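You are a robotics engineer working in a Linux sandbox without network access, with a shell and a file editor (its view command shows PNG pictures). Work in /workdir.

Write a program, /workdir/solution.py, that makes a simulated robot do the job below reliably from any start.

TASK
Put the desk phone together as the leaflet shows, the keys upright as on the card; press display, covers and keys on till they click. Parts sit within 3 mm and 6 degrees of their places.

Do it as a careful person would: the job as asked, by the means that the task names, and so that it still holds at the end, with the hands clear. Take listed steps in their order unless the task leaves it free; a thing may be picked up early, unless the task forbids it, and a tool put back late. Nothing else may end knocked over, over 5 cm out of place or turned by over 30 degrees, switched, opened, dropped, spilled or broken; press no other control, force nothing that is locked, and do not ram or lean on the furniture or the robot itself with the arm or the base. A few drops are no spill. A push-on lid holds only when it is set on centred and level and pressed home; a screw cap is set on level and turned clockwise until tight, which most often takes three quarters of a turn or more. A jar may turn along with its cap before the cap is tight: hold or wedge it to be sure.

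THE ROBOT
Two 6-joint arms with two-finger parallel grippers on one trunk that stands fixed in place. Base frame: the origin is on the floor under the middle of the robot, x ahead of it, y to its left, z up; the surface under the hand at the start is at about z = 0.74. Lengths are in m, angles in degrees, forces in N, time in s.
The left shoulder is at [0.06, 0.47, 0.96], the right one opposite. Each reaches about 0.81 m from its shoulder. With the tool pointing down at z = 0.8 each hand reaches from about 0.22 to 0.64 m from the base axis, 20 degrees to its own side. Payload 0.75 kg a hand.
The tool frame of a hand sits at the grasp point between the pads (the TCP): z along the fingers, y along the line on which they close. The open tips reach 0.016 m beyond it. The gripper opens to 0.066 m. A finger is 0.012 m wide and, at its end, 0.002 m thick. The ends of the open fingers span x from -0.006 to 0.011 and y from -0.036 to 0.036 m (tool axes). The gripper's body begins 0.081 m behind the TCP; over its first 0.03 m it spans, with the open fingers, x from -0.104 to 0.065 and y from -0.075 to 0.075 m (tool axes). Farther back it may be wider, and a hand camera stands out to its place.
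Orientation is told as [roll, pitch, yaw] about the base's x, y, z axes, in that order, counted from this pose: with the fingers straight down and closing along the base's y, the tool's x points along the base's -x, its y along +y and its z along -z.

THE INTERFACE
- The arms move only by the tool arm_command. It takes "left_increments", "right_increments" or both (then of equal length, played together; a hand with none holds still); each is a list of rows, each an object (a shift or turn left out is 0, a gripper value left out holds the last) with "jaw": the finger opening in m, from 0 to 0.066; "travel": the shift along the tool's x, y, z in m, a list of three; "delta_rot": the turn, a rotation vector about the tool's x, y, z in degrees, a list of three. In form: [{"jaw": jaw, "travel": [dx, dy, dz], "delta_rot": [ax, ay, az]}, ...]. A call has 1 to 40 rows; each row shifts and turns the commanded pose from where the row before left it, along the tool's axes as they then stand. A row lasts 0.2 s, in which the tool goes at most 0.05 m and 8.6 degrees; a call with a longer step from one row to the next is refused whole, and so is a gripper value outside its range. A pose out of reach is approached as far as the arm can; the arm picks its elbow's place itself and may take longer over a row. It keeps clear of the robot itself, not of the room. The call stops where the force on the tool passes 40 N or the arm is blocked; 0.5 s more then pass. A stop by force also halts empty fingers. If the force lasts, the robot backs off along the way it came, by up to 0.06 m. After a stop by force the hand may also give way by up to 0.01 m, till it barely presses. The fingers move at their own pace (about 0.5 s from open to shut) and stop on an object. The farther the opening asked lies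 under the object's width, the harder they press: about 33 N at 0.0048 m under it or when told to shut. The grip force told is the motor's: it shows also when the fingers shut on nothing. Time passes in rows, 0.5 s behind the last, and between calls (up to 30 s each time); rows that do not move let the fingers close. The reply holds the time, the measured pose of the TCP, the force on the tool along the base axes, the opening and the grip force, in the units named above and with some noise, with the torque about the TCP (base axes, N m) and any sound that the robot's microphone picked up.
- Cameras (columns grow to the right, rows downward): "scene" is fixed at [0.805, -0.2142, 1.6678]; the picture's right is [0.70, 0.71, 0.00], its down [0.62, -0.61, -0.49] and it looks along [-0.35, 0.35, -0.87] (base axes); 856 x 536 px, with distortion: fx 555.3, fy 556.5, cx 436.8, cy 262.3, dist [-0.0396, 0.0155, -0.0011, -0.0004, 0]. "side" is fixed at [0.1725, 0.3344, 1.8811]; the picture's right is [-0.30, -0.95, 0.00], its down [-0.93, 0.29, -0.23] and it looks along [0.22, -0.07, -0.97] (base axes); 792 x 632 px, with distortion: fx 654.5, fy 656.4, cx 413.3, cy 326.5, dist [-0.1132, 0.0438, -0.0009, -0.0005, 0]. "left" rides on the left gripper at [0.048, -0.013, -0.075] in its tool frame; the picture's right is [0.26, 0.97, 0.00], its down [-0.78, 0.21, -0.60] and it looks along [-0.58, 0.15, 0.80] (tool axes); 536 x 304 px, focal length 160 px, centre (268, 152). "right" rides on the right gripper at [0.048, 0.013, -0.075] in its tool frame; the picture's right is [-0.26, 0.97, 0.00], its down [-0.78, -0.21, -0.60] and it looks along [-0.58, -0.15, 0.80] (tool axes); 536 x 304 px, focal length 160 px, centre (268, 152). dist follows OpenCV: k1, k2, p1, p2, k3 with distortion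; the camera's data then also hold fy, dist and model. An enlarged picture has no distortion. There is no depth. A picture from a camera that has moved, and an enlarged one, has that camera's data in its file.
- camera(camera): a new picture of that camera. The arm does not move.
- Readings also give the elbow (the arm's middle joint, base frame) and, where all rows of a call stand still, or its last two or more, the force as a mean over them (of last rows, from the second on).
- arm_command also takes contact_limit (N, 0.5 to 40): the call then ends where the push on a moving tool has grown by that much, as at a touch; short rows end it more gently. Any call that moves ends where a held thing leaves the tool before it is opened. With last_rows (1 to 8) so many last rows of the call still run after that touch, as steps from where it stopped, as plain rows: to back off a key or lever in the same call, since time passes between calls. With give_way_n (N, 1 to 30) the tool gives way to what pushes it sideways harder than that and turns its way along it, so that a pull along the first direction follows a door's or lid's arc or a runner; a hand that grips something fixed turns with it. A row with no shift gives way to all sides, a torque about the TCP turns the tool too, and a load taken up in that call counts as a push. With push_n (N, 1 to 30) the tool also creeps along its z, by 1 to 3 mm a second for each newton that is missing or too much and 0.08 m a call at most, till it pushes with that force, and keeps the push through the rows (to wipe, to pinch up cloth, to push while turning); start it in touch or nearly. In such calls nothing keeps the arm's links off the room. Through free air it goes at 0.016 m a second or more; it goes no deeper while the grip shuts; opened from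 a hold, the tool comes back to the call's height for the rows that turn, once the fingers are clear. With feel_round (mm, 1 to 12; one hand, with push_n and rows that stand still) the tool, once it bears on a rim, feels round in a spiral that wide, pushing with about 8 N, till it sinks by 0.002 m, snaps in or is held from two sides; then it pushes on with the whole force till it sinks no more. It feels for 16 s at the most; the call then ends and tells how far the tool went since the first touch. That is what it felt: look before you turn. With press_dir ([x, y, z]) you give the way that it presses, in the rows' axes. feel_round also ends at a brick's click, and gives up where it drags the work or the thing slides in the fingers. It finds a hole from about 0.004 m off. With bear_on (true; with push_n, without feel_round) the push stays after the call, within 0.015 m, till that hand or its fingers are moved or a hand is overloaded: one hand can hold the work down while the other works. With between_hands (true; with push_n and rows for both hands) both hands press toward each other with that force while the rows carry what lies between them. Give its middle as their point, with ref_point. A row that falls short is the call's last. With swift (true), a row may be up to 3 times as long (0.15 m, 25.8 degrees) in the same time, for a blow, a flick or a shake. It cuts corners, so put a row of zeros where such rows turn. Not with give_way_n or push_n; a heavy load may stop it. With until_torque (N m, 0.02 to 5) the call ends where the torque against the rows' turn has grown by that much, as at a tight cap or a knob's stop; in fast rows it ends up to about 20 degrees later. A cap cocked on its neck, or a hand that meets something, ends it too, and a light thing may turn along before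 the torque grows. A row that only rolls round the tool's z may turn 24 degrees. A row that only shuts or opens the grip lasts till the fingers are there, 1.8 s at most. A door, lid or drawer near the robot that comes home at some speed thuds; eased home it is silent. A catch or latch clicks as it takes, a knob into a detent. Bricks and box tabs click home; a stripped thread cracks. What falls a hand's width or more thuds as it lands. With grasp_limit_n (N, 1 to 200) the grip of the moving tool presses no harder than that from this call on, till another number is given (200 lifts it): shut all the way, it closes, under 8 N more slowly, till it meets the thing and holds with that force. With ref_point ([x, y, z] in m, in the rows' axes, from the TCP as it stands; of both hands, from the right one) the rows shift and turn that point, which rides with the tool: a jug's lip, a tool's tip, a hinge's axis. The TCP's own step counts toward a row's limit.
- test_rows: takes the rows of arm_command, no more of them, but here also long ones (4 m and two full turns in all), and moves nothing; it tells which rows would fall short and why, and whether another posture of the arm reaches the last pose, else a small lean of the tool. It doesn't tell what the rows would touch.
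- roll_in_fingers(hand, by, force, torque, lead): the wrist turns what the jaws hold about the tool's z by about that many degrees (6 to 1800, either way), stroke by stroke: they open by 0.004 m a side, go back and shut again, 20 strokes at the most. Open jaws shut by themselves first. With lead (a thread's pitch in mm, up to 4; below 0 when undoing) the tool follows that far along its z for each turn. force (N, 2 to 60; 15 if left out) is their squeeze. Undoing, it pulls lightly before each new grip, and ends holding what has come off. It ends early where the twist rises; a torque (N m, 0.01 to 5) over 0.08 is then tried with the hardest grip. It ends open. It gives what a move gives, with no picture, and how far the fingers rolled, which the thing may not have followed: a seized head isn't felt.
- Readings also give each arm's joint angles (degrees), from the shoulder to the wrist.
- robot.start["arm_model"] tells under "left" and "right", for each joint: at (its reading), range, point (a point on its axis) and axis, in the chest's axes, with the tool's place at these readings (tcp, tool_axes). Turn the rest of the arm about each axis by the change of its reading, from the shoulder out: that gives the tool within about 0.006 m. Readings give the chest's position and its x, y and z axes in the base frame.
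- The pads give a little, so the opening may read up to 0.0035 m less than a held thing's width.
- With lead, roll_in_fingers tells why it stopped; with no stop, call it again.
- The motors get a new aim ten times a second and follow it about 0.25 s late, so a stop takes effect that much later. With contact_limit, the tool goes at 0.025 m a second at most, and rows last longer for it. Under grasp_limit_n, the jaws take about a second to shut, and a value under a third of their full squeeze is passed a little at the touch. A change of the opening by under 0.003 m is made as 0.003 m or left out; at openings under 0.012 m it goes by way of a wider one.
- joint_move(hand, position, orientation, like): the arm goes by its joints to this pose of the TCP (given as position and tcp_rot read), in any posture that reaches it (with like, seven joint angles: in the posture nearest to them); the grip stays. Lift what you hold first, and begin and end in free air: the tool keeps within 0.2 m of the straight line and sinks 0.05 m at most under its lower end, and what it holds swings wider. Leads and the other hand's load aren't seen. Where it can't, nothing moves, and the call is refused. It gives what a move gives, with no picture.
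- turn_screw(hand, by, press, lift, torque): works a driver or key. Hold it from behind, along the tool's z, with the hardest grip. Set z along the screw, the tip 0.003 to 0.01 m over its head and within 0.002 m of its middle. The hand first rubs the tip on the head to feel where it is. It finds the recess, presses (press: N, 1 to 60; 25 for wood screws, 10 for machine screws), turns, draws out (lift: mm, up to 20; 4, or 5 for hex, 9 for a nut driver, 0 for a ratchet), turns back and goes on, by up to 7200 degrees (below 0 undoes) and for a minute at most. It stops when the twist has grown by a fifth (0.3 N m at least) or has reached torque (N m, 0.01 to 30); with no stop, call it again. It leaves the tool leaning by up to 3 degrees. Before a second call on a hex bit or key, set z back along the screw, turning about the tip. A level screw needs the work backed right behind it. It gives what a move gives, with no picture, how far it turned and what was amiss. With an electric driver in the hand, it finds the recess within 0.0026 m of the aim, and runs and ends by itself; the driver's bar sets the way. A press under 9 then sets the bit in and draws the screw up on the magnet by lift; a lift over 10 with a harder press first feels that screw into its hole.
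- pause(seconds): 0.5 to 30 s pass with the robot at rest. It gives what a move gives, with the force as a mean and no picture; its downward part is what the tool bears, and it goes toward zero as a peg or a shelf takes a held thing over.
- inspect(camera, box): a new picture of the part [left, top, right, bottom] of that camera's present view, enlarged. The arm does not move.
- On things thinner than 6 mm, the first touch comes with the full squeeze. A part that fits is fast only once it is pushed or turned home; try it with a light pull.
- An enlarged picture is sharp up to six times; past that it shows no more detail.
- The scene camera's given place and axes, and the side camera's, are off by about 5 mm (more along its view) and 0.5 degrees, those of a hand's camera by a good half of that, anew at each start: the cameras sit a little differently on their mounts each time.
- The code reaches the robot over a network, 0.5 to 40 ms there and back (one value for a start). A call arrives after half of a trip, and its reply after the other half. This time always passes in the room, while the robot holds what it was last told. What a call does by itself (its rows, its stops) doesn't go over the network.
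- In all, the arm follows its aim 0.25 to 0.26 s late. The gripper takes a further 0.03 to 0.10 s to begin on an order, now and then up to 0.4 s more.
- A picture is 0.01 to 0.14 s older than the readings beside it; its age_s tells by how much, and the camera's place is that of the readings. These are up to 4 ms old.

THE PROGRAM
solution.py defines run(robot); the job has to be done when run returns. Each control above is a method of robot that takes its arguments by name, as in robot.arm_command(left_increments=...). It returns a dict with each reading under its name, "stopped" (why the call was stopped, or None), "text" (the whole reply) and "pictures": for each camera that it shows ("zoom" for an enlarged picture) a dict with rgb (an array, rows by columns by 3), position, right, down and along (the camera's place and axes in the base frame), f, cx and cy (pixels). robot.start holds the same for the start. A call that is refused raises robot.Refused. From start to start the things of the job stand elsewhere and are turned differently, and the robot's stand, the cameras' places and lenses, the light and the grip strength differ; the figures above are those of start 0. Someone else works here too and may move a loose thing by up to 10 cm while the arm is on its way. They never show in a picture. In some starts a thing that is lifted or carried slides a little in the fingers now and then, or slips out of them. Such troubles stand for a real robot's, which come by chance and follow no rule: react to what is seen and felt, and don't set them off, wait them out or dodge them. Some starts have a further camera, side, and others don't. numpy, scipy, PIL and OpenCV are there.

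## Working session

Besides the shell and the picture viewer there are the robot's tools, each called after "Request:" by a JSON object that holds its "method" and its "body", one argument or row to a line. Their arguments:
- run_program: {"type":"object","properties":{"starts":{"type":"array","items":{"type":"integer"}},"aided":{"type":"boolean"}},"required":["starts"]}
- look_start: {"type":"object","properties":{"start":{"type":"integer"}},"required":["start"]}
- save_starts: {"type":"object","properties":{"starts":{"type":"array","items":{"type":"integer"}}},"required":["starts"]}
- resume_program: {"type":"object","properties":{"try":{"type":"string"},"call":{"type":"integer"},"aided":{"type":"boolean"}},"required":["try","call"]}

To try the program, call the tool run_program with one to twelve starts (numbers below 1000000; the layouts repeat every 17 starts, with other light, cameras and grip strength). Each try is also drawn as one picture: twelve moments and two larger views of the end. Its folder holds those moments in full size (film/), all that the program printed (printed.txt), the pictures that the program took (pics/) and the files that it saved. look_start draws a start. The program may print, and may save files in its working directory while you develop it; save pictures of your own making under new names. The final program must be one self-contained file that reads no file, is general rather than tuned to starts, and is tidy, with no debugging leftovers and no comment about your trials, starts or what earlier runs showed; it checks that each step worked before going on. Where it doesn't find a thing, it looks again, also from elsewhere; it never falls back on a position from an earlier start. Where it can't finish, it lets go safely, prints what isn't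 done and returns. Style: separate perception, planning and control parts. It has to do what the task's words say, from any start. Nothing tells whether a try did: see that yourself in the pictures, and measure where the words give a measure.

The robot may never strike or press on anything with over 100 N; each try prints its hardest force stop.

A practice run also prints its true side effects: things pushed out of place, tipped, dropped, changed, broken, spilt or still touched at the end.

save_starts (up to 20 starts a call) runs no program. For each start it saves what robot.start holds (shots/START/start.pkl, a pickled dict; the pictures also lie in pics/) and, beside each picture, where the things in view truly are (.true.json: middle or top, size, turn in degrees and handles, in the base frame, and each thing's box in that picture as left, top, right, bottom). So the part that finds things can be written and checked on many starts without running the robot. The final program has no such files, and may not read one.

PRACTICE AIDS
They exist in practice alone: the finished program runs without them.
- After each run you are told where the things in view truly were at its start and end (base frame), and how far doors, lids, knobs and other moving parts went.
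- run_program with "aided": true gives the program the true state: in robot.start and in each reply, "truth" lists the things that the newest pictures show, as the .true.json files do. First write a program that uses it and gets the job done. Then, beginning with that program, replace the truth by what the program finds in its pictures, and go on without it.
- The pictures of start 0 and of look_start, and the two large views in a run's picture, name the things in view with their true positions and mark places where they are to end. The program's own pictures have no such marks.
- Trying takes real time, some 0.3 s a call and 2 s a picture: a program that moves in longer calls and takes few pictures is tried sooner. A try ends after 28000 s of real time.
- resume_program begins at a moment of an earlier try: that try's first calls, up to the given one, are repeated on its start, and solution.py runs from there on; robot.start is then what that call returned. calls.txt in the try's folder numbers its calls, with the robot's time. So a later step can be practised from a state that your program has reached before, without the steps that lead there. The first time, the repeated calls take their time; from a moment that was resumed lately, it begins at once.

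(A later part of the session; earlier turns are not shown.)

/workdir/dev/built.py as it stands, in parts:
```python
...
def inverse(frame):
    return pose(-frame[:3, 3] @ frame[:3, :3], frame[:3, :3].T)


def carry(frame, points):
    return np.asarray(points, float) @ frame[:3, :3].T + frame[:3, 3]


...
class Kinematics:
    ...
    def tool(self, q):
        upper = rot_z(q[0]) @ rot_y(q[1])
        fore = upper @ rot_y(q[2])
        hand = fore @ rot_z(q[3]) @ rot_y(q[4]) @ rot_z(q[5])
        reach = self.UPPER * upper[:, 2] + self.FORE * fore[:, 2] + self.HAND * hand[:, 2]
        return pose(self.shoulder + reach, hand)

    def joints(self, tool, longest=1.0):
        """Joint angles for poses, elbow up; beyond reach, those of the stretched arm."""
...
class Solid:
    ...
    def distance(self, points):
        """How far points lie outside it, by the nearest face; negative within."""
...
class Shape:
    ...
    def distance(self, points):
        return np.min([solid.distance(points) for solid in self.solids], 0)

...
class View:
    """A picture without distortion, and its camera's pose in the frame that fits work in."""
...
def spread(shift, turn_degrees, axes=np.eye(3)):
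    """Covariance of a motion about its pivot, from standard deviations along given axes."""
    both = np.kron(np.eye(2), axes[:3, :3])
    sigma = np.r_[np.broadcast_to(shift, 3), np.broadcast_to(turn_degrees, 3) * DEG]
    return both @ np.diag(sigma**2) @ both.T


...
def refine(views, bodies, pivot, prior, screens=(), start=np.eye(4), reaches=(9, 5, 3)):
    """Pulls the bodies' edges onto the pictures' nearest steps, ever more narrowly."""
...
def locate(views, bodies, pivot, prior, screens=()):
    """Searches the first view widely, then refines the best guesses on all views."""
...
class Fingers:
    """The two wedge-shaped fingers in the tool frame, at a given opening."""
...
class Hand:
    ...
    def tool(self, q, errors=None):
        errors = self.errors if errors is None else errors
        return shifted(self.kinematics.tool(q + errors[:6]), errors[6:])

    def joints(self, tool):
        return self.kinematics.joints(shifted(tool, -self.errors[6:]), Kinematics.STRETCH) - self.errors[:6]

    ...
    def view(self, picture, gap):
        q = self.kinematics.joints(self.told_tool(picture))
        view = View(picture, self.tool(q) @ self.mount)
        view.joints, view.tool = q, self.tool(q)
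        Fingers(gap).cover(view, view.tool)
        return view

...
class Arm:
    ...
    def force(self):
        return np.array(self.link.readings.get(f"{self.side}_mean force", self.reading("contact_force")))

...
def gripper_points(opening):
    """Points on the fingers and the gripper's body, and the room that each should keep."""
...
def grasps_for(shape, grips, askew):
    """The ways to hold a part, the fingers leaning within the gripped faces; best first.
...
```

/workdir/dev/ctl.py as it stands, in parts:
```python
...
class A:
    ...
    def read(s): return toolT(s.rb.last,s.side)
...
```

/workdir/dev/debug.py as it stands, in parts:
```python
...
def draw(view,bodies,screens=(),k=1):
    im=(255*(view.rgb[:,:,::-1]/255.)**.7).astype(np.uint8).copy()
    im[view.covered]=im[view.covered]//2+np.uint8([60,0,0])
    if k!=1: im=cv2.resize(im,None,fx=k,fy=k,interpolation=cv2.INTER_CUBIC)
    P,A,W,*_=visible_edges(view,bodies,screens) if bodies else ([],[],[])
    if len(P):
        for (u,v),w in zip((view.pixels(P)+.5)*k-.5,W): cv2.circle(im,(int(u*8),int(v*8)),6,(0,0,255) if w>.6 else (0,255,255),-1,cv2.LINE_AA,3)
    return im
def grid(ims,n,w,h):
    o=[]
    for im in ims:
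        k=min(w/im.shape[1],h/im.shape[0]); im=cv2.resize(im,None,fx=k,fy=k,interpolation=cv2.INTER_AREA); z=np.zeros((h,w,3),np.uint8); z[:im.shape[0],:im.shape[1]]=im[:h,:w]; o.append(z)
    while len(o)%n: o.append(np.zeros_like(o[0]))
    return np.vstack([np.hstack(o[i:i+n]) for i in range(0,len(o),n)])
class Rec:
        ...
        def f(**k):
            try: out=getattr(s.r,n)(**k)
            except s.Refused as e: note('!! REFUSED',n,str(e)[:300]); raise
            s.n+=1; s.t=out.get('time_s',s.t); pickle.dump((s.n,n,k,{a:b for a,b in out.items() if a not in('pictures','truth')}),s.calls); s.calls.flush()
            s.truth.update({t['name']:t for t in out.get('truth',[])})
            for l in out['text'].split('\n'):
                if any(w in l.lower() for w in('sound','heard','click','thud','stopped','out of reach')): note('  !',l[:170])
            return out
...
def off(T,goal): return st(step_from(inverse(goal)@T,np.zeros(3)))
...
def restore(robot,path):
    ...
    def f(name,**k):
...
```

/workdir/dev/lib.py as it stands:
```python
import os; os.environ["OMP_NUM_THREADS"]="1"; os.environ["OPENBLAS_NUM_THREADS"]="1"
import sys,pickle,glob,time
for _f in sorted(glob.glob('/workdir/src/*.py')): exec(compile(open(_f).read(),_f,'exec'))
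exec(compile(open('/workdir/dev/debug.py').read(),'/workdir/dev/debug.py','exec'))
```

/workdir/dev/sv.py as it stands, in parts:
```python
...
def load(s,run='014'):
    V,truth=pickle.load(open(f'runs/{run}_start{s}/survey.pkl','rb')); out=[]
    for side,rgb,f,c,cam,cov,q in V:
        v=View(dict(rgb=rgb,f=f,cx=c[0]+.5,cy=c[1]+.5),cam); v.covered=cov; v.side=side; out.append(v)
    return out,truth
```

```bash
cd /workdir; sed -n 43,153p src/e_hand.py; cat runs/033_start49/pics/394_zoom.json | head -c 600; grep -n "def refine" -B3 -A75 src/d_fit.py
```

```text
class Hand:
    """Where an arm's tool and camera truly are for given motor readings."""

    ERROR_SPREAD = np.r_[np.array([1, 0.5, 0.7, 2.5, 1.5, 4]) * DEG, 1.5, 1.5, 1.2]

    def __init__(self, side):
        sign = 1 if side == "left" else -1
        self.kinematics = Kinematics((60, 470 * sign, 960))
        along = unit(np.array([-0.5767, 0.1528 * sign, 0.8025]))
        right = unit(np.cross(along, UP))
        self.told_mount = pose((48.1, -12.9 * sign, -75), np.c_[right, np.cross(along, right), along])
        self.mount = self.told_mount
        self.errors = np.zeros(9)  # joint offsets, then a shift of the shoulder

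    def tool(self, q, errors=None):
        errors = self.errors if errors is None else errors
        return shifted(self.kinematics.tool(q + errors[:6]), errors[6:])

    def joints(self, tool):
        return self.kinematics.joints(shifted(tool, -self.errors[6:]), Kinematics.STRETCH) - self.errors[:6]

    def slopes(self, q, point):
        """How a point that rides on the tool shifts, and how the tool turns, with each joint."""
        tool = self.tool(q)
        return np.array([step_from(self.tool(q + nudge) @ inverse(tool), carry(tool, point))
                         for nudge in 1e-5 * np.eye(6)]).T / 1e-5

    def room(self, tool):
        """How far the joints are from their ends at a pose, and the elbow from being straight."""
        q = self.joints(tool)
        return np.minimum(self.kinematics.room(q), q[..., 2] + self.errors[2] - 16.5 * DEG)

    def line(self, start, end, stride):
        """Joint angles along a straight way of the tool, a stride apart."""
        distance, angle = gap_between(start, end)
        turn = rot_vector(inverse(start) @ end)
        return [self.joints(pose(start[:3, 3] + s * (end - start)[:3, 3], start[:3, :3] @ rot(s * turn)))
                for s in eased(max(distance / stride, angle / (7 * DEG)))]

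    def swing(self, start, end):
        """Joint angles along a way on which all joints turn evenly."""
        tools = [self.tool(start + s * (end - start)) for s in np.linspace(0, 1, 7)]
        distance, angle = 6 * np.max([gap_between(a, b) for a, b in zip(tools, tools[1:])], 0)
        return [start + s * (end - start) for s in eased(max(distance / 42, angle / (7.5 * DEG)))]

    def aimed(self, eye, target, back):
        """The tool's pose that shows a target clear of the fingers, its camera's side to the back."""
        z = unit(np.subtract(target, eye))
        x = unit(back - z * (z @ back))
        turn = np.c_[x, np.cross(z, x), z] @ rot_y(12 * DEG)
        return pose(eye - turn @ self.mount[:3, 3], turn)

    def told_tool(self, picture):
        return camera_pose(picture) @ inverse(self.told_mount)

    def view(self, picture, gap):
        q = self.kinematics.joints(self.told_tool(picture))
        view = View(picture, self.tool(q) @ self.mount)
        view.joints, view.tool = q, self.tool(q)
        Fingers(gap).cover(view, view.tool)
        return view

    def find_mount(self, pictures, gap):
        """Learns how the camera sits from where the fingers show in its pictures."""
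        views = [View(picture, self.told_mount) for picture in pictures]
        fit = locate(views, [(Fingers(gap), np.eye(4))], self.told_mount[:3, 3], spread(3, 0.25))
        if fit.support > 0.5:
            self.mount = inverse(fit.motion) @ self.told_mount
        return fit.support > 0.5


@dataclass
class Sighting:
    """A landmark's pose in a hand's camera, and a matrix that whitens errors against it."""
    hand: Hand
    joints: np.ndarray
    seen: np.ndarray
    whiten: np.ndarray

    @classmethod
    def of(cls, hand, view, found, information):
        """The information is that of a motion about the landmark's origin, in base axes."""
        axes = np.kron(np.eye(2), found[:3, :3])
        lever = np.eye(6)
        lever[:3, 3:] = -np.cross(np.eye(3), found[:3, 3] - view.eye)
        noise = np.linalg.inv(information + 1e-9 * np.eye(6)) + lever @ spread(0.3, 0.12) @ lever.T
        whiten = np.linalg.inv(np.linalg.cholesky(axes.T @ noise @ axes))
        return cls(hand, view.joints, inverse(view.camera) @ found, whiten)

    def miss(self, errors, landmark):
        off = inverse(self.hand.tool(self.joints, errors) @ self.hand.mount @ self.seen) @ landmark
        return self.whiten @ np.r_[off[:3, 3], cv2.Rodrigues(off[:3, :3])[0][:, 0]]


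def calibrate(sightings, landmark):
    """Sets the hands' errors so that all sightings agree on one landmark that lies level."""
    hands = list({id(s.hand): s.hand for s in sightings}.values())

    def placed(x):
        return flat_pose(x[0], x[1], landmark[2, 3], x[2])

    def misses(x):
        errors = x[3:].reshape(-1, 9) * Hand.ERROR_SPREAD
        each = [s.miss(errors[hands.index(s.hand)], placed(x)) for s in sightings]
        return np.concatenate([x[3:]] + [miss / (1 + miss @ miss / 12) ** 0.25 for miss in each])

    start = np.r_[landmark[:2, 3], yaw_of(landmark), np.ravel([h.errors / Hand.ERROR_SPREAD for h in hands])]
    x = least_squares(misses, start, x_scale="jac", max_nfev=25).x
    for hand, errors in zip(hands, x[3:].reshape(-1, 9)):
        hand.errors = errors * Hand.ERROR_SPREAD
{"position": [0.5043, 0.2182, 0.9045], "right": [0.7318, 0.6794, -0.0535], "down": [0.5693, -0.5662, 0.5961], "along": [0.3746, -0.4667, -0.8011], "f": 189.2, "cx": 219.0, "cy": 179.8, "age_s": 0.026}145-    return np.r_[carry(motion, pivot) - pivot, rot_vector(motion)]
146-
147-
148:def refine(views, bodies, pivot, prior, screens=(), start=np.eye(4), reaches=(9, 5, 3)):
149-    """Pulls the bodies' edges onto the pictures' nearest steps, ever more narrowly."""
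150-    fit, stiffness = Fit(start), np.linalg.inv(prior)
151-    for reach in reaches:
152-        moved = [(shape, fit.motion @ frame) for shape, frame in bodies]
153-        centre, found = carry(fit.motion, pivot), []
154-        for view in views:
155-            points, along, weight, kinds, _ = visible_edges(view, moved, screens)
156-            if len(points):
157-                pixels, tangent, normal = across_edges(view, points, along)
158-                found.append((*steps_across(view, pixels, tangent, normal, kinds, reach),
159-                              pixel_slopes(view, points, normal, centre), weight))
160-        if not found:
161-            return Fit(fit.motion)
162-        offsets, strength, slopes, weight = (np.concatenate(column) for column in zip(*found))
163-        so_far, step = step_from(fit.motion, pivot), np.zeros(6)
164-        for sigma in np.geomspace(reach / 2, max(reach / 5, 0.8), 5):
165-            miss, trust = nearest_step(offsets, strength, slopes @ step, sigma)
166-            weighted = slopes.T * (trust * weight / (6 * sigma**2))
167-            information = weighted @ slopes
168-            step += np.linalg.solve(information + stiffness, weighted @ miss - stiffness @ (so_far + step))
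169-        fit = Fit(motion_from(step, centre) @ fit.motion, trust @ weight / weight.sum(),
170-                  weight.sum(), information)
171-    return fit
172-
173-
174-def edge_maps(view):
175-    """For eight directions, how clearly a step runs through each pixel; and wider spreads."""
176-    tones = view.tones(1.0)
177-    gx, gy = cv2.Sobel(tones, -1, 1, 0, scale=1 / 8), cv2.Sobel(tones, -1, 0, 1, scale=1 / 8)
178-    xx, xy, yy = (cv2.transform(v, np.ones((1, 3))) for v in (gx * gx, gx * gy, gy * gy))
179-    power = np.sqrt((xx - yy) ** 2 + 4 * xy**2)
180-    clear = power / (power + np.float32(0.035**2))
181-    blind = view.covered.copy()
182-    blind[[0, -1]], blind[:, [0, -1]] = True, True
183-    cosine, sine = (xx - yy) / (power + 1e-9), 2 * xy / (power + 1e-9)
184-    maps = {1: [], 2: [], 4: []}
185-    for angle in np.arange(8) * np.pi / 4:
186-        layer = clear * np.maximum(2 * (cosine * np.float32(np.cos(angle)) + sine * np.float32(np.sin(angle))) - 1, 0)
187-        layer[blind] = 0
188-        for level, stack in maps.items():
189-            if level > 1:
190-                layer = cv2.dilate(layer, np.ones((3, 3), np.uint8))[::2, ::2]
191-            stack.append(cv2.GaussianBlur(layer, (0, 0), 1.0))
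192-    for level, stack in maps.items():
193-        maps[level] = np.array(stack)
194-        maps[level][:, blind[::level, ::level]] = 0.2
195-    return maps
196-
197-
198-def evenly(weight, count):
199-    return np.searchsorted(np.cumsum(weight), (np.arange(count) + 0.5) / count * weight.sum())
200-
201-
202-def clearness(view, points, along, frames, level):
203-    """For each of many poses of some edge samples, how clearly a step runs along each sample."""
204-    if view.maps is None:
205-        view.maps = edge_maps(view)
206-    ends = np.c_[np.vstack([points, points + along]), np.ones(2 * len(points))].T
207-    local = np.float32(inverse(view.camera)[:3] @ frames) @ np.float32(ends)
208-    scale = np.float32(view.f) / np.maximum(local[:, 2], 1)
209-    (u, u2), (v, v2) = (np.split(local[:, i] * scale + np.float32(view.centre[i]), 2, 1) for i in (0, 1))
210-    direction = (np.arctan2(u - u2, v2 - v) * (8 / np.pi) + 16.5).astype(int) % 8
211-    maps = view.maps[level]
212-    row = np.clip(v / level + 0.5, 0, maps.shape[1] - 1).astype(int)
213-    column = np.clip(u / level + 0.5, 0, maps.shape[2] - 1).astype(int)
214-    return maps[direction, row, column]
215-
216-
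217-def search(view, bodies, pivot, prior, screens=(), keep=3):
218-    """The likeliest motions within a wide prior, by trying many and narrowing down."""
219-    points, along, weight, *_ = visible_edges(view, bodies, screens)
220-    if len(points) < 12:
221-        return []
222-    points, along = points[evenly(weight, 120)], along[evenly(weight, 120)]
223-    slopes = pixel_slopes(view, points, across_edges(view, points, along)[2], pivot)
```

```bash
cd /workdir; cat > dev/w1.py <<'E'
from lib import *
import json
job=restore(None,'runs/034_start49/ck/trouble0.ck'); hand=job.crew.arms['left'].hand
print('mount off',off(hand.mount,hand.told_mount))
def pic(n):
    d=json.load(open(f'runs/033_start49/pics/{n}_zoom.json')); d['rgb']=cv2.imread(f'runs/033_start49/pics/{n}_zoom.png')[:,:,::-1].copy(); return d
kind=KINDS['keypad cover']; ims=[]
for n in (394,395,398,406,409,415,429,432):
    v=hand.view(pic(n),47.2); best=None
    for g in [g for g in grasps_for(kind.shape,kind.grips,False) if g.cost<1.4 and abs(g.tool[0,3]-52)<6]:
        fr=v.tool@inverse(g.tool); f=locate([v],[(kind.shape,fr)],carry(v.tool,Fingers.TIP),spread((4,.5,4),(.8,8,.8),v.tool))
        if best is None or f.support>best[0]: best=(f.support,f.motion@fr)
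    held=inverse(v.tool)@best[1]; T=inverse(held)
    ff=refine([View(pic(n),v.camera)],[(Fingers(47.2),v.tool)],v.eye,spread(2,.1))
    print(n,round(best[0],2),'tip in cover',carry(T,Fingers.TIP),'corners z',carry(T,np.array([[8.9,0,15.6],[-.8,0,14.9]]))[:,2],'lean %.1f'%(np.arcsin(T[2,0])/DEG),'cover at',best[1][:3,3],'tip z %.1f'%carry(v.tool,Fingers.TIP)[2],'fingers',round(ff.support,2),off(ff.motion@v.tool,v.tool))
    ims.append(draw(v,[(kind.shape,best[1])]))
cv2.imwrite('view/t.jpg',grid(ims[:4],2,800,454))
E
python3 dev/w1.py
```

```text
mount off [1.1 -1.1 -1.7|-0.1 -0.1 0.3]
394 0.83 tip in cover [51.7 -0.2  0.2] corners z [-0.1  0.6] lean -0.1 cover at [585.2 199.4 812.2] tip z 813.0 fingers 0.69 [0.0 0.1 0.3|-0.0 0.0 0.0]
395 0.82 tip in cover [51.7 -0.7  0.3] corners z [0.  0.7] lean 0.0 cover at [585.4 198.9 812.2] tip z 813.1 fingers 0.64 [0.0 0.0 0.2|-0.0 0.0 -0.0]
398 0.84 tip in cover [51.8  0.   0.4] corners z [0.2 0.8] lean 0.1 cover at [539.4 160.7 769.8] tip z 770.4 fingers 0.64 [0.2 0.0 -0.3|0.0 0.0 -0.0]
406 0.84 tip in cover [51.8 -0.2  0.4] corners z [0.2 0.8] lean 1.1 cover at [542.4 157.2 766. ] tip z 766.3 fingers 0.66 [0.0 0.1 0.1|-0.0 0.0 0.0]
409 0.84 tip in cover [52.  -0.2 -0.3] corners z [-0.5  0.1] lean 0.7 cover at [542.2 155.3 765.1] tip z 763.7 fingers 0.67 [-0.1 0.2 0.5|-0.0 -0.0 0.0]
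415 0.83 tip in cover [51.9 -0.2 -0.5] corners z [-0.7 -0.1] lean 0.7 cover at [583.7 203.  810.1] tip z 809.6 fingers 0.63 [0.1 0.0 0.0|-0.0 0.0 -0.0]
429 0.84 tip in cover [51.9 -0.3 -0.2] corners z [-0.4  0.1] lean 1.4 cover at [547.2 156.  766.1] tip z 765.9 fingers 0.64 [0.0 0.1 0.1|-0.0 0.0 0.0]
432 0.82 tip in cover [52.  -2.7 -0. ] corners z [-0.3  0.3] lean 1.1 cover at [536.7 155.7 763.2] tip z 762.7 fingers 0.63 [0.1 0.1 -0.1|-0.0 0.0 -0.0]
```

```bash
cd /workdir; sed -n 328,356p runs/033_start49/calls.txt | tr '\n' ';'; echo; cat > dev/w2.py <<'E'
from lib import *
import re,collections
D=collections.defaultdict(list); G=collections.defaultdict(list)
for f in sorted(glob.glob('runs/02[045]_*/log.txt')):
    run=f.split('/')[1]; L=open(f).read().split('\n'); name=None; again=0
    for i,l in enumerate(L):
        m=re.match(r'\d+ PLAN (.*?) (left|right) (home)?.* w(\S+) lean (\S+)',l)
        if m: name,home,w,lean=m[1],m[3],float(m[4]),float(m[5]); first=True; again=0
        if 'again' in l: again+=1
        m=re.match(r'\d+ grip .* open \S+ \[(.*?)\]',l)
        if m and name: G[PARTS[name].name].append((float(m[1].split()[2]),again,run[:3]+run[9:]))
        m=re.match(r'(\d+) held .*? (0\.\d+) \[',l)
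        if m and name and home and first and float(m[2])>.58:
            first=False
            d=pickle.load(open(f'runs/{run}/dbg/%04d_held.pkl'%int(m[1]),'rb')); T=inverse(d['bodies'][0][1])@d['tool']
            kind=PARTS[name]; earlier=[PARTS[o] for o in ('tub',*ORDER[:ORDER.index(name)])]
            def cl(up,op):
                p,mg=gripper_points(round(op)); p=carry(T,p)+kind.seat+up*UP
                return min((o.shape.distance(p-o.seat)-mg).min() for o in earlier)
            D[kind.name].append((round(cl(0,w),1),round(cl(1.5,w),1),round(carry(T,Fingers.TIP)[2],1),lean,run[:3]+run[9:],name[4:] if kind.name=='key' else ''))
for k,v in D.items(): print(k,len(v),[tuple(float(x) if not isinstance(x,str) else x for x in e) for e in sorted(v)[:7]])
for k,v in G.items(): print('grip',k,len(v),'again',collections.Counter(e[1] for e in v),sorted(v)[:3],sorted(v)[-3:])
E
python3 dev/w2.py
```

```text
328 413.9 s arm_command;329 415.0 s arm_command;330 415.9 s arm_command;331 417.2 s arm_command;332 421.7 s arm_command;333 421.7 s inspect;334 423.6 s arm_command;335 423.6 s inspect;336 424.7 s arm_command;337 425.4 s arm_command;338 426.1 s arm_command;339 427.0 s arm_command;340 428.3 s arm_command;341 429.2 s arm_command;342 429.9 s arm_command;343 430.6 s arm_command;344 431.6 s arm_command;345 432.9 s arm_command;346 433.8 s arm_command;347 434.5 s arm_command;348 435.2 s arm_command;349 435.9 s arm_command;350 437.6 s arm_command;351 439.0 s arm_command;352 440.1 s arm_command;353 446.0 s arm_command;354 446.0 s inspect;355 446.3 s inspect;356 448.2 s arm_command;
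board 25 [(0.0, 0.3, 3.5, 10.0, '02546', ''), (0.1, 0.5, 3.6, 10.0, '02029', ''), (0.2, 0.3, 3.5, 10.0, '02027', ''), (0.3, -0.0, 3.8, -20.0, '02028', ''), (0.4, -0.1, 3.9, -20.0, '02541', ''), (0.4, 0.1, 4.4, -20.0, '02545', ''), (0.4, 0.9, 3.5, 20.0, '02024', '')]
speaker 24 [(-0.0, 0.8, 6.9, 10.0, '02547', ''), (0.1, 0.7, 6.9, 10.0, '02033', ''), (0.2, 0.2, 9.1, 10.0, '02029', ''), (0.2, 0.3, 7.9, 10.0, '02031', ''), (0.2, 0.3, 9.9, -20.0, '02032', ''), (0.2, 0.4, 7.9, 10.0, '02435', ''), (0.3, 0.3, 7.3, 10.0, '02546', '')]
plunger 26 [(0.5, 2.0, 19.7, 10.0, '02438', ''), (0.9, 2.4, 19.4, 0.0, '02031', ''), (0.9, 2.4, 20.8, -20.0, '02034', ''), (0.9, 2.4, 23.0, -50.0, '02542', ''), (1.0, 2.5, 20.2, -10.0, '02024', ''), (1.1, 1.4, 20.5, 28.0, '02032', ''), (1.1, 2.6, 21.1, 20.0, '02028', '')]
display 24 [(0.1, 0.9, 7.1, 20.0, '02027', ''), (0.1, 0.9, 7.1, 20.0, '02544', ''), (0.2, 0.5, 6.5, -20.0, '02030', ''), (0.2, 0.5, 7.8, -10.0, '02542', ''), (0.2, 1.7, 6.5, 0.0, '02539', ''), (0.3, 0.9, 7.0, 20.0, '02028', ''), (0.3, 1.6, 6.4, 0.0, '02026', '')]
cradle cover 27 [(0.3, 1.8, 5.9, 0.0, '02437', ''), (0.7, 2.2, 6.2, 0.0, '02540', ''), (1.0, 2.5, 6.4, 0.0, '02543', ''), (1.0, 2.5, 6.5, 0.0, '02435', ''), (1.1, 2.6, 6.5, 0.0, '02541', ''), (1.4, 2.9, 7.0, 0.0, '02547', ''), (2.0, 3.5, 7.3, 0.0, '02030', '')]
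keypad cover 26 [(0.6, 1.8, 6.6, -10.0, '02436', ''), (0.6, 2.1, 6.7, 10.0, '02547', ''), (0.6, 2.1, 7.6, 20.0, '02541', ''), (1.1, 2.6, 6.5, 0.0, '02029', ''), (1.2, 2.7, 8.2, 20.0, '02027', ''), (1.5, 3.0, 7.7, 10.0, '02030', ''), (1.8, 3.3, 7.9, -10.0, '02031', '')]
key 271 [(-1.0, 0.5, 7.5, 36.0, '02024', '8'), (-0.6, -0.2, 5.0, 28.0, '02546', '*'), (-0.5, 0.5, 8.8, -36.0, '02028', '4'), (-0.4, 0.2, 5.1, 28.0, '02027', '3'), (-0.4, 0.4, 5.4, 28.0, '02027', '5'), (-0.1, 0.5, 5.5, 20.0, '02034', '#'), (-0.1, 0.5, 7.6, 36.0, '02548', '#')]
handset 19 [(7.3, 8.8, 16.4, 10.0, '02545', ''), (8.5, 10.0, 17.7, -10.0, '02544', ''), (10.2, 11.7, 19.3, -10.0, '02027', ''), (10.2, 11.7, 19.4, 10.0, '02024', ''), (10.3, 11.8, 18.6, 0.0, '02547', ''), (10.5, 12.0, 18.9, 0.0, '02034', ''), (10.6, 12.1, 19.7, -10.0, '02542', '')]
grip tub 3 again Counter({0: 2, 1: 1}) [(-1.0, 0, '02024'), (0.2, 1, '02032'), (1.9, 0, '02541')] [(-1.0, 0, '02024'), (0.2, 1, '02032'), (1.9, 0, '02541')]
grip board 26 again Counter({0: 24, 2: 1, 1: 1}) [(-1.0, 0, '02544'), (-1.0, 1, '02437'), (-0.9, 0, '02032')] [(0.4, 0, '02542'), (0.6, 0, '02545'), (0.7, 0, '02438')]
grip speaker 24 again Counter({0: 22, 1: 2}) [(-1.1, 0, '02547'), (-0.8, 0, '02546'), (-0.7, 0, '02033')] [(0.8, 0, '02030'), (0.8, 0, '02544'), (1.0, 0, '02029')]
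grip plunger 33 again Counter({0: 28, 1: 4, 2: 1}) [(-1.1, 0, '02435'), (-1.0, 0, '02543'), (-0.8, 0, '02435')] [(0.7, 2, '02545'), (0.8, 0, '02435'), (1.2, 0, '02438')]
grip display 34 again Counter({0: 29, 1: 4, 2: 1}) [(-1.5, 0, '02032'), (-1.5, 0, '02543'), (-1.0, 0, '02028')] [(0.4, 0, '02436'), (0.6, 0, '02540'), (2.1, 1, '02024')]
grip cradle cover 30 again Counter({0: 29, 2: 1}) [(-1.7, 2, '02437'), (-1.3, 0, '02543'), (-1.2, 0, '02436')] [(0.8, 0, '02544'), (1.1, 0, '02548'), (1.4, 0, '02027')]
grip keypad cover 33 again Counter({0: 29, 1: 3, 2: 1}) [(-1.4, 0, '02547'), (-1.2, 0, '02542'), (-1.2, 2, '02436')] [(0.9, 0, '02546'), (1.0, 0, '02539'), (1.5, 0, '02024')]
grip key 346 again Counter({0: 282, 1: 45, 2: 19}) [(-4.0, 2, '02542'), (-2.8, 2, '02029'), (-2.4, 2, '02031')] [(1.6, 0, '02548'), (1.8, 0, '02436'), (1.8, 0, '02438')]
grip handset 40 again Counter({0: 33, 1: 5, 2: 2}) [(-6.4, 2, '02028'), (-1.5, 2, '02545'), (-1.4, 0, '02029')] [(1.0, 0, '02539'), (1.2, 0, '02544'), (1.4, 0, '02543')]
```

```bash
cd /workdir; grep -n -B6 "grip handset" runs/020_start28/log.txt | cut -c1-150; grep -B6 -E "grip key.* -4\. *\]" runs/025_start42/log.txt | cut -c1-150;  grep -B6 -E "grip key.* -2\.[48] *\]" runs/020_start29/log.txt runs/020_start31/log.txt | cut -c1-150
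```

```text
703-829 PLAN handset right [315.   1.] cost 11.6 w36 lean 10 at [ 376. -223.] yaw -50
704-834 lying handset 0.85 [-1.7 0.1 -0.6|-0.0 -0.1 -0.2]
705-834     reverse 0.78
706-836 lying handset 0.85 [0.0 -0.1 -0.1|0.0 -0.1 0.1]
707-840     again -3.4
708-846     again -5.5
709:852 grip handset open 54 [-0.1  1.  -6.4] [-0.6 -0.  -0.3] gap 35.2
710-855 held handset 0.82 [0.2 0.4 0.9|0.2 0.2 0.1]
711-857 set down left 1.9 [-1.2 -0.8 -0.1|-0.4 -0.7 -0.9]
712-860 PLAN handset left home cost 3.8 w36 lean 10 at [316.   2.] yaw 89
713-863 lying handset 0.84 [-1.4 1.1 0.9|0.1 -0.1 -0.4]
714-863     reverse 0.7
715-865 lying handset 0.84 [-0.0 -0.5 1.0|0.0 -0.1 -0.0]
716:868 grip handset open 54 [ 0.1 -0.1  0.1] [ 0.1 -0.   0.1] gap 35.2
384 PLAN key 2 right [303.  58.] cost 17.8 w16 lean 20 at [ 573. -123.] yaw 172
387 lying key 2 0.84 [-1.6 -0.4 -0.2|0.0 0.0 0.1]
387   read 2 1 0.987 0.171
389 lying key 2 0.81 [-0.1 -0.2 0.5|0.1 0.1 -0.1]
394     again -3.5
398     again -4.9
404 grip key 2 open 34 [ 3.9 -1.6 -4. ] [0.5 0.9 0.1] gap 15.5
runs/020_start29/log.txt-379 PLAN key 2 left home cost 8.7 w16 lean 0 at [447.  35.] yaw -139
runs/020_start29/log.txt-381 lying key 2 0.8 [-0.8 0.8 2.8|0.1 0.0 -0.4]
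runs/020_start29/log.txt-381   read 2 1 0.979 0.172
runs/020_start29/log.txt-383 lying key 2 0.78 [-0.4 -0.1 0.3|-0.0 -0.0 0.0]
runs/020_start29/log.txt-386     again -3.4
runs/020_start29/log.txt-392     again -3.3
runs/020_start29/log.txt:398 grip key 2 open 34 [-0.4  1.4 -2.8] [-0.5 -0.1  0.2] gap 15.4
--
runs/020_start31/log.txt-589 PLAN key 9 left home cost 13.9 w16 lean 28 at [653. 182.] yaw 122
runs/020_start31/log.txt-591 lying key 9 0.83 [-0.7 -0.4 1.8|-0.0 0.0 0.3]
runs/020_start31/log.txt-591   read 9 1 0.985 0.087
runs/020_start31/log.txt-593 lying key 9 0.79 [-0.1 0.0 0.4|-0.1 0.0 -0.2]
runs/020_start31/log.txt-597     again -1.5
runs/020_start31/log.txt-602     again -5.2
runs/020_start31/log.txt:609 grip key 9 open 22 [ 0.3  1.6 -2.4] [-0.7 -0.6 -0.1] gap 15.5
```

```bash
cd /workdir; cat > dev/u3.py <<'E'
from lib import *
run,ck,a,b=sys.argv[1],sys.argv[2],int(sys.argv[3]),int(sys.argv[4])
job=restore(None,f'runs/{run}/ck/{ck}.ck')
f=open(f'runs/{run}/calls.pkl','rb'); q0=None
np.set_printoptions(precision=2)
while True:
    try: n,name,k,out=pickle.load(f)
    except EOFError: break
    if a<=n<=b and name=='arm_command':
        side=[s for s in('left','right') if s+'_increments' in k][0]
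        job.crew.link.readings=out
        arm=job.crew.arms[side]; T=arm.tool(); rows=k[side+'_increments']; q=arm.joints()/DEG
        d=sum(T[:3,:3]@np.array(r['travel'])*1000 for r in rows)
        print(n,side,len(rows),'tip',carry(T,Fingers.TIP).round(1),'cmd',d.round(1),'dq',None if q0 is None else q-q0,'F',arm.force())
        q0=q
print(arm.learnt_lag/DEG, q)
E
python3 dev/u3.py 020_start28 key_p 834 853; python3 dev/u3.py 025_start42 key_1 387 405;  python3 dev/u3.py 020_start29 key_1 381 399
```

```text
835 right 3 tip [ 372.7 -223.1  770.8] cmd [ -0.6   2.6 -24. ] dq None F [-2.8 -2.9  2. ]
837 right 3 tip [ 374.9 -225.3  756.9] cmd [  2.5  -2.9 -14.7] dq [-0.39  1.93  0.04  0.3  -1.94 -0.42] F [-2.8 -0.9  1.5]
838 right 1 tip [ 375.6 -221.4  756.2] cmd [-1.5  5.4  0.3] dq [ 0.45  0.07  0.02  0.14 -0.9  -0.06] F [-1.5 -1.   1.7]
839 right 1 tip [ 376.9 -223.2  756.5] cmd [ 1.7 -5.1 -0.3] dq [-0.33 -0.03 -0.03 -0.02  0.1  -0.41] F [-2.3 -2.1  1.8]
840 right 1 tip [ 375.9 -220.9  756.5] cmd [-3.3  4.5  0.4] dq [ 0.15  0.08 -0.09  0.58  0.04  0.13] F [-0.1 -1.1  1.2]
841 right 4 tip [ 372.  -221.8  766.4] cmd [ 5.7  1.1 25.1] dq [ 0.18 -1.39  0.04 -0.51  2.17  0.9 ] F [ 0.3  0.9 -3.5]
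842 right 2 tip [ 377.  -223.   766.3] cmd [ 4.4 -3.3 -7.2] dq [-0.45 -0.01 -0.03 -0.01 -0.82 -0.54] F [-1.3 -0.7 -1.4]
843 right 1 tip [ 379.2 -218.4  766.4] cmd [-0.2  5.9  0.3] dq [ 0.49 -0.01 -0.07 -0.03 -1.14 -0.18] F [ 0.6  0.6 -1.4]
844 right 1 tip [ 380.6 -221.6  766.5] cmd [ 1.4 -5.3 -0.3] dq [-0.54 -0.03  0.06  0.12  0.15 -0.62] F [-0.2  0.3 -0.7]
845 right 1 tip [ 379.5 -218.9  766.7] cmd [-1.7  5.7  0.4] dq [ 0.41  0.02 -0.1  -0.02 -0.02  0.83] F [-0.7 -0.1 -0.8]
846 right 3 tip [ 375.3 -220.4  754.4] cmd [-10.7  -5.  -22.1] dq [ 0.19  1.74 -0.02  0.01 -0.45  0.2 ] F [-0.5  0.3  1.8]
847 right 5 tip [ 374.4 -223.9  772.3] cmd [ 9.5 -3.3 34.3] dq [-0.47 -2.5   0.02 -0.44  3.02  0.82] F [ 1.3  0.7 -3.2]
848 right 2 tip [ 377.2 -220.2  772.6] cmd [-1.4  5.3 -6.3] dq [ 0.35 -0.03 -0.1  -0.08 -1.04 -0.58] F [ 1.6  0.7 -0.5]
849 right 1 tip [ 381.8 -220.9  772.5] cmd [ 6.8 -1.4 -0.3] dq [-0.53 -0.06  0.15  0.52 -1.04 -1.2 ] F [-1.7  0.2 -1.2]
850 right 1 tip [ 381.6 -217.6  773. ] cmd [-2.2  4.9  0.4] dq [ 0.46 -0.01 -0.12 -0.07 -0.27  0.71] F [-0.2 -0.1 -1.1]
851 right 5 tip [ 375.3 -221.   753.6] cmd [-13.4  -6.3 -27.8] dq [ 0.12  2.72  0.02  0.04 -0.65  0.08] F [-1.  -1.2  1.2]
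852 right 1 tip [ 374.8 -221.3  753.6] cmd [0. 0. 0.] dq [ 0.02  0.03 -0.03 -0.07  0.19  0.06] F [-1.33 -2.    3.04]
853 right 3 tip [ 370.2 -222.9  767.4] cmd [ 6.   0.6 31.1] dq [-0.03 -1.88  0.   -0.24  3.04  0.85] F [ 1.6  0.7 -4.9]
[[-0.4  -0.97  0.64 -0.09 -0.2  -0.07]
 [-0.03 -1.    0.08 -0.36 -0.24  0.06]] [34.78 40.64 94.79  9.04 46.64 77.6 ]
388 right 3 tip [ 575.3 -121.9  763. ] cmd [  5.3   3.1 -19.6] dq None F [-7.3 -5.4  2.4]
390 right 3 tip [ 577.5 -119.7  756.4] cmd [ -0.3  -0.9 -11.3] dq [ 0.02  0.83 -0.18 -0.25 -1.36  0.39] F [ 0.3 -0.9  1. ]
391 right 1 tip [ 578.4 -119.8  756.3] cmd [ 0.4 -0.6  0. ] dq [-0.03  0.13 -0.21 -0.08 -0.01  0.46] F [1.9 1.  1.9]
392 right 1 tip [ 576.  -122.1  754.6] cmd [-1.6 -1.9 -0.5] dq [-0.05 -0.02  0.23  0.21  0.57 -0.29] F [-4.4 -4.3  1.5]
393 right 1 tip [ 577.7 -120.9  754.2] cmd [0.9 3.1 0.5] dq [-0.01  0.35 -0.58 -0.04 -0.04  0.05] F [-7.5 -5.8  2. ]
394 right 3 tip [ 576.3 -121.8  745. ] cmd [-2.7 -2.2 -9.4] dq [ 0.01  0.88  0.02 -0.06 -0.46 -0.1 ] F [-6.5 -5.3  3. ]
395 right 4 tip [ 577.2 -122.4  763.5] cmd [ 6.   4.  43.5] dq [ 0.03 -1.8  -0.05 -0.08  1.79 -0.29] F [ 8.   7.  -3.3]
396 right 3 tip [ 575.4 -123.6  752.8] cmd [ -9.2  -6.7 -38.3] dq [ 0.01  0.6   0.95 -0.25 -1.39  0.35] F [1.9 0.7 1.9]
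397 right 1 tip [ 575.6 -121.9  750.4] cmd [1.7 2.  0.5] dq [ 0.    0.25 -0.03  0.25 -0.57  0.09] F [2.  2.2 0.7]
398 right 2 tip [ 573.4 -123.4  743.6] cmd [-2.  -1.6 -7. ] dq [-0.01  0.42  0.43  0.03 -0.37  0.1 ] F [-6.4 -4.9  1.2]
399 right 4 tip [ 577.9 -119.9  772.4] cmd [11.8  9.9 57.2] dq [-0.03 -2.56 -0.47  0.41  1.6  -0.84] F [ 3.6  3.4 -2.3]
400 right 3 tip [ 577.3 -119.9  762.3] cmd [ -7.8  -6.7 -38.5] dq [ 0.03  1.1  -0.21 -0.11 -0.59  0.22] F [-1.6 -0.5  1.7]
401 right 1 tip [ 579.7 -118.8  761. ] cmd [2.6 1.9 0.9] dq [-0.    0.34 -0.29 -0.32 -0.59  0.46] F [-3.7 -3.2  1. ]
402 right 1 tip [ 579.1 -119.4  761. ] cmd [-1.7 -1.8 -0.5] dq [ 0.    0.17 -0.44  0.11  0.73 -0.21] F [-7.9 -6.   1.7]
403 right 5 tip [ 573.3 -123.7  743.4] cmd [ -5.1  -4.1 -17.5] dq [-0.01  1.37  0.47  0.15 -0.12  0.1 ] F [-6.7 -6.   1.2]
404 right 1 tip [ 573.2 -123.8  743.4] cmd [0. 0. 0.] dq [ 0.02  0.03 -0.06 -0.07  0.12  0.06] F [-6.75 -5.93  1.62]
405 right 3 tip [ 569.4 -125.6  761.2] cmd [ 3.5  4.3 44.4] dq [-0.01 -2.21  0.64  0.83  2.29 -0.85] F [ 3.6  4.8 -3.4]
[[ 0.23 -0.   -0.39 -0.04  0.36  0.34]
 [ 0.03  0.31 -0.26 -0.06  0.33  0.12]] [  39.45   68.89   41.73  -16.43   56.39 -125.87]
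382 left 3 tip [446.5  34.  765.6] cmd [  5.3  -1.2 -21.2] dq None F [-4.6  4.5  2. ]
384 left 3 tip [445.6  37.  752.3] cmd [ -0.    6.4 -15.1] dq [ 0.09  0.86  0.89  0.1  -1.24  0.29] F [ 0.2 -0.7  1.7]
385 left 1 tip [446.6  36.6 747.8] cmd [ 2.1 -2.3  0. ] dq [ 0.06  0.15  0.59 -0.04 -1.23  0.12] F [-4.7  5.   1.1]
386 left 1 tip [447.4  35.7 747.7] cmd [-0.9 -2.9 -0.2] dq [ 0.01 -0.    0.02 -0.01 -0.36 -0.49] F [-5.5  5.9  1. ]
387 left 4 tip [446.4  34.2 765. ] cmd [ 3.5 -8.8 44.4] dq [-0.25 -1.41 -0.6   0.25  2.02  0.14] F [ 0.2  0.  -3.8]
388 left 2 tip [447.5  34.5 758.9] cmd [ -2.7   9.9 -35.1] dq [ 0.18  0.73 -0.24 -0.22 -0.46  0.27] F [-4.6  3.9  1. ]
389 left 1 tip [450.6  30.7 756.8] cmd [ 2.6 -2.8  0.1] dq [-0.01  0.44 -0.46 -0.05 -1.09 -0.19] F [-0.5  0.1  1.8]
390 left 1 tip [450.   32.6 755.2] cmd [-0.8  2.5  0. ] dq [ 0.04 -0.    0.31  0.12  0.07 -0.27] F [ 2.9 -2.7  1. ]
391 left 1 tip [449.4  34.  757.1] cmd [-0.2  0.2 -0. ] dq [-0.    0.1  -0.59  0.14  1.09  0.03] F [-6.   5.5  1.5]
392 left 3 tip [447.6  36.9 747.8] cmd [-1.7  2.9 -9.4] dq [ 0.05  0.88  0.09  0.02 -0.06  0.11] F [-7.4  7.3  1.3]
393 left 4 tip [447.3  35.7 767.9] cmd [ -0.  -11.1  46.5] dq [-0.04 -2.18  0.39 -0.2   1.32  0.29] F [-0.4  0.6 -1.9]
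394 left 2 tip [447.4  34.1 760.7] cmd [ -3.1   7.1 -34.4] dq [-0.05  0.94 -0.45 -0.12 -0.58  0.01] F [-3.  4.  2.]
395 left 1 tip [449.1  32.7 760. ] cmd [4.6 0.6 0.2] dq [ 0.01  0.12 -0.1   0.08 -0.53 -0.21] F [-2.5  3.1  1.7]
396 left 1 tip [449.3  32.8 759.9] cmd [0.3 0.2 0. ] dq [ 0.02  0.03 -0.04 -0.    0.01  0.02] F [-3.5  3.   0.9]
397 left 4 tip [447.4  36.1 748.3] cmd [ -2.1   3.5 -11.5] dq [ 0.03  1.06  0.14  0.13 -0.23 -0.22] F [-6.6  6.3  1.5]
398 left 1 tip [447.6  36.  748.3] cmd [0. 0. 0.] dq [ 0.01  0.06 -0.13  0.    0.06 -0.1 ] F [-5.6   5.8   1.82]
399 left 3 tip [447.6  37.1 769.9] cmd [ 3.1 -8.7 49.5] dq [ 0.09 -1.91 -0.42 -0.05  2.54  0.04] F [ 0.8 -1.6 -3.2]
[[-0.02 -0.32  0.3  -0.08  0.03 -0.12]
 [-0.07  0.12  0.1   0.05 -0.17 -0.3 ]] [-47.11  72.12  31.13  -4.09  77.29  92.42]
```

```bash
cd /workdir; for r in 020_start26 021_start26 022_start26; do echo $r; sed -n '/PLAN plunger/,/checkpoint plunger/p' runs/$r/log.txt | grep -E "PLAN|sunk|held|TROUBLE|phone|SEAT" | cut -c1-150 | head -16; done; python3 dev/h1.py 21 | grep -A2 plunger
```

```text
020_start26
172 PLAN plunger left home cost 4.2 w9 lean 0 at [313. 282.] yaw 28
185 held plunger 0.74 [0.5 0.1 1.9|-0.7 -1.0 0.0]
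186 phone 0.75 611 [-1.1 -1.2 0.5|-0.8 0.3 0.1]
188 held plunger 0.79 [-0.2 -0.5 0.5|-0.4 0.1 0.1]
188 phone 0.72 340 [0.1 0.5 0.5|-0.4 0.2 0.0]
197 held plunger 0.7 [0.4 0.1 1.0|-0.1 -2.0 -0.2]
197   sunk [0.7 -0.4 2.0|-0.4 -1.8 -0.2] height 2.1 TRUE [-76.  21.] yaw 0 tilt 2 z [ 6. 41.]
199 held plunger 0.71 [-0.1 -0.0 0.6|-0.1 -0.5 0.1]
199   sunk [2.7 -2.4 2.6|0.1 -2.4 -0.7] height 2.7 TRUE [-76.4  20.7] yaw 1 tilt 2 z [ 6. 41.]
205 held plunger 0.71 [-0.1 -0.0 -1.0|-0.1 0.9 0.0]
206 phone 0.79 580 [6.0 1.2 0.3|-0.6 0.0 -1.8]
208 held plunger 0.81 [-0.3 -0.4 0.2|-0.1 0.7 0.1]
208 phone 0.73 335 [0.1 -0.0 0.7|-0.3 -0.0 0.0]
212 held plunger 0.66 [0.6 0.0 1.1|-0.1 -2.4 -0.1]
212   sunk [0.1 -1.4 2.6|-0.6 -2.3 -0.2] height 2.8 TRUE [-75.8  20.4] yaw 0 tilt 2 z [ 6. 41.]
214 held plunger 0.68 [0.4 -0.3 0.5|-0.4 -1.3 -0.0]
021_start26
022_start26
plunger DOWN n 14 height pct [-0.6 -0.6  0.6  1.2  1.4  1.4]
   high downs [(1.4, '02436'), (1.3, '02546'), (0.9, '02545'), (0.9, '02543'), (0.8, '02548'), (0.8, '02435')]
   UP 7 [(5.6, 6, 6), (5.9, 6, 6), (6.2, 5, 6), (6.4, 0, 5), (6.5, 6, 6), (6.7, 6, 7), (7.2, -1, 4, 'after feel')]
```

```bash
cd /workdir; ls; wc -l src/*.py; cat dev/ed.py; cat dev/sol_dev.py
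```

```text
dev
pics
runs
shots
solution.py
src
start0
view
   168 src/a_geometry.py
   195 src/b_shapes.py
   193 src/c_parts.py
   306 src/d_fit.py
   154 src/e_hand.py
   102 src/f_detect.py
   213 src/g_control.py
   436 src/h_plan.py
   307 src/i_crew.py
   383 src/j_work.py
   109 src/k_run.py
  2566 total
def sub(f,a,b):
    f='/workdir/src/'+{'a':'a_geometry','b':'b_shapes','c':'c_parts','d':'d_fit','e':'e_hand','f':'f_detect','g':'g_control','h':'h_plan','i':'i_crew','j':'j_work','k':'k_run'}[f]+'.py'
    s=open(f).read(); assert s.count(a)==1,(f,s.count(a),a); open(f,'w').write(s.replace(a,b))
import sys; sys.path.insert(0,'/workdir/dev')
from lib import *
```

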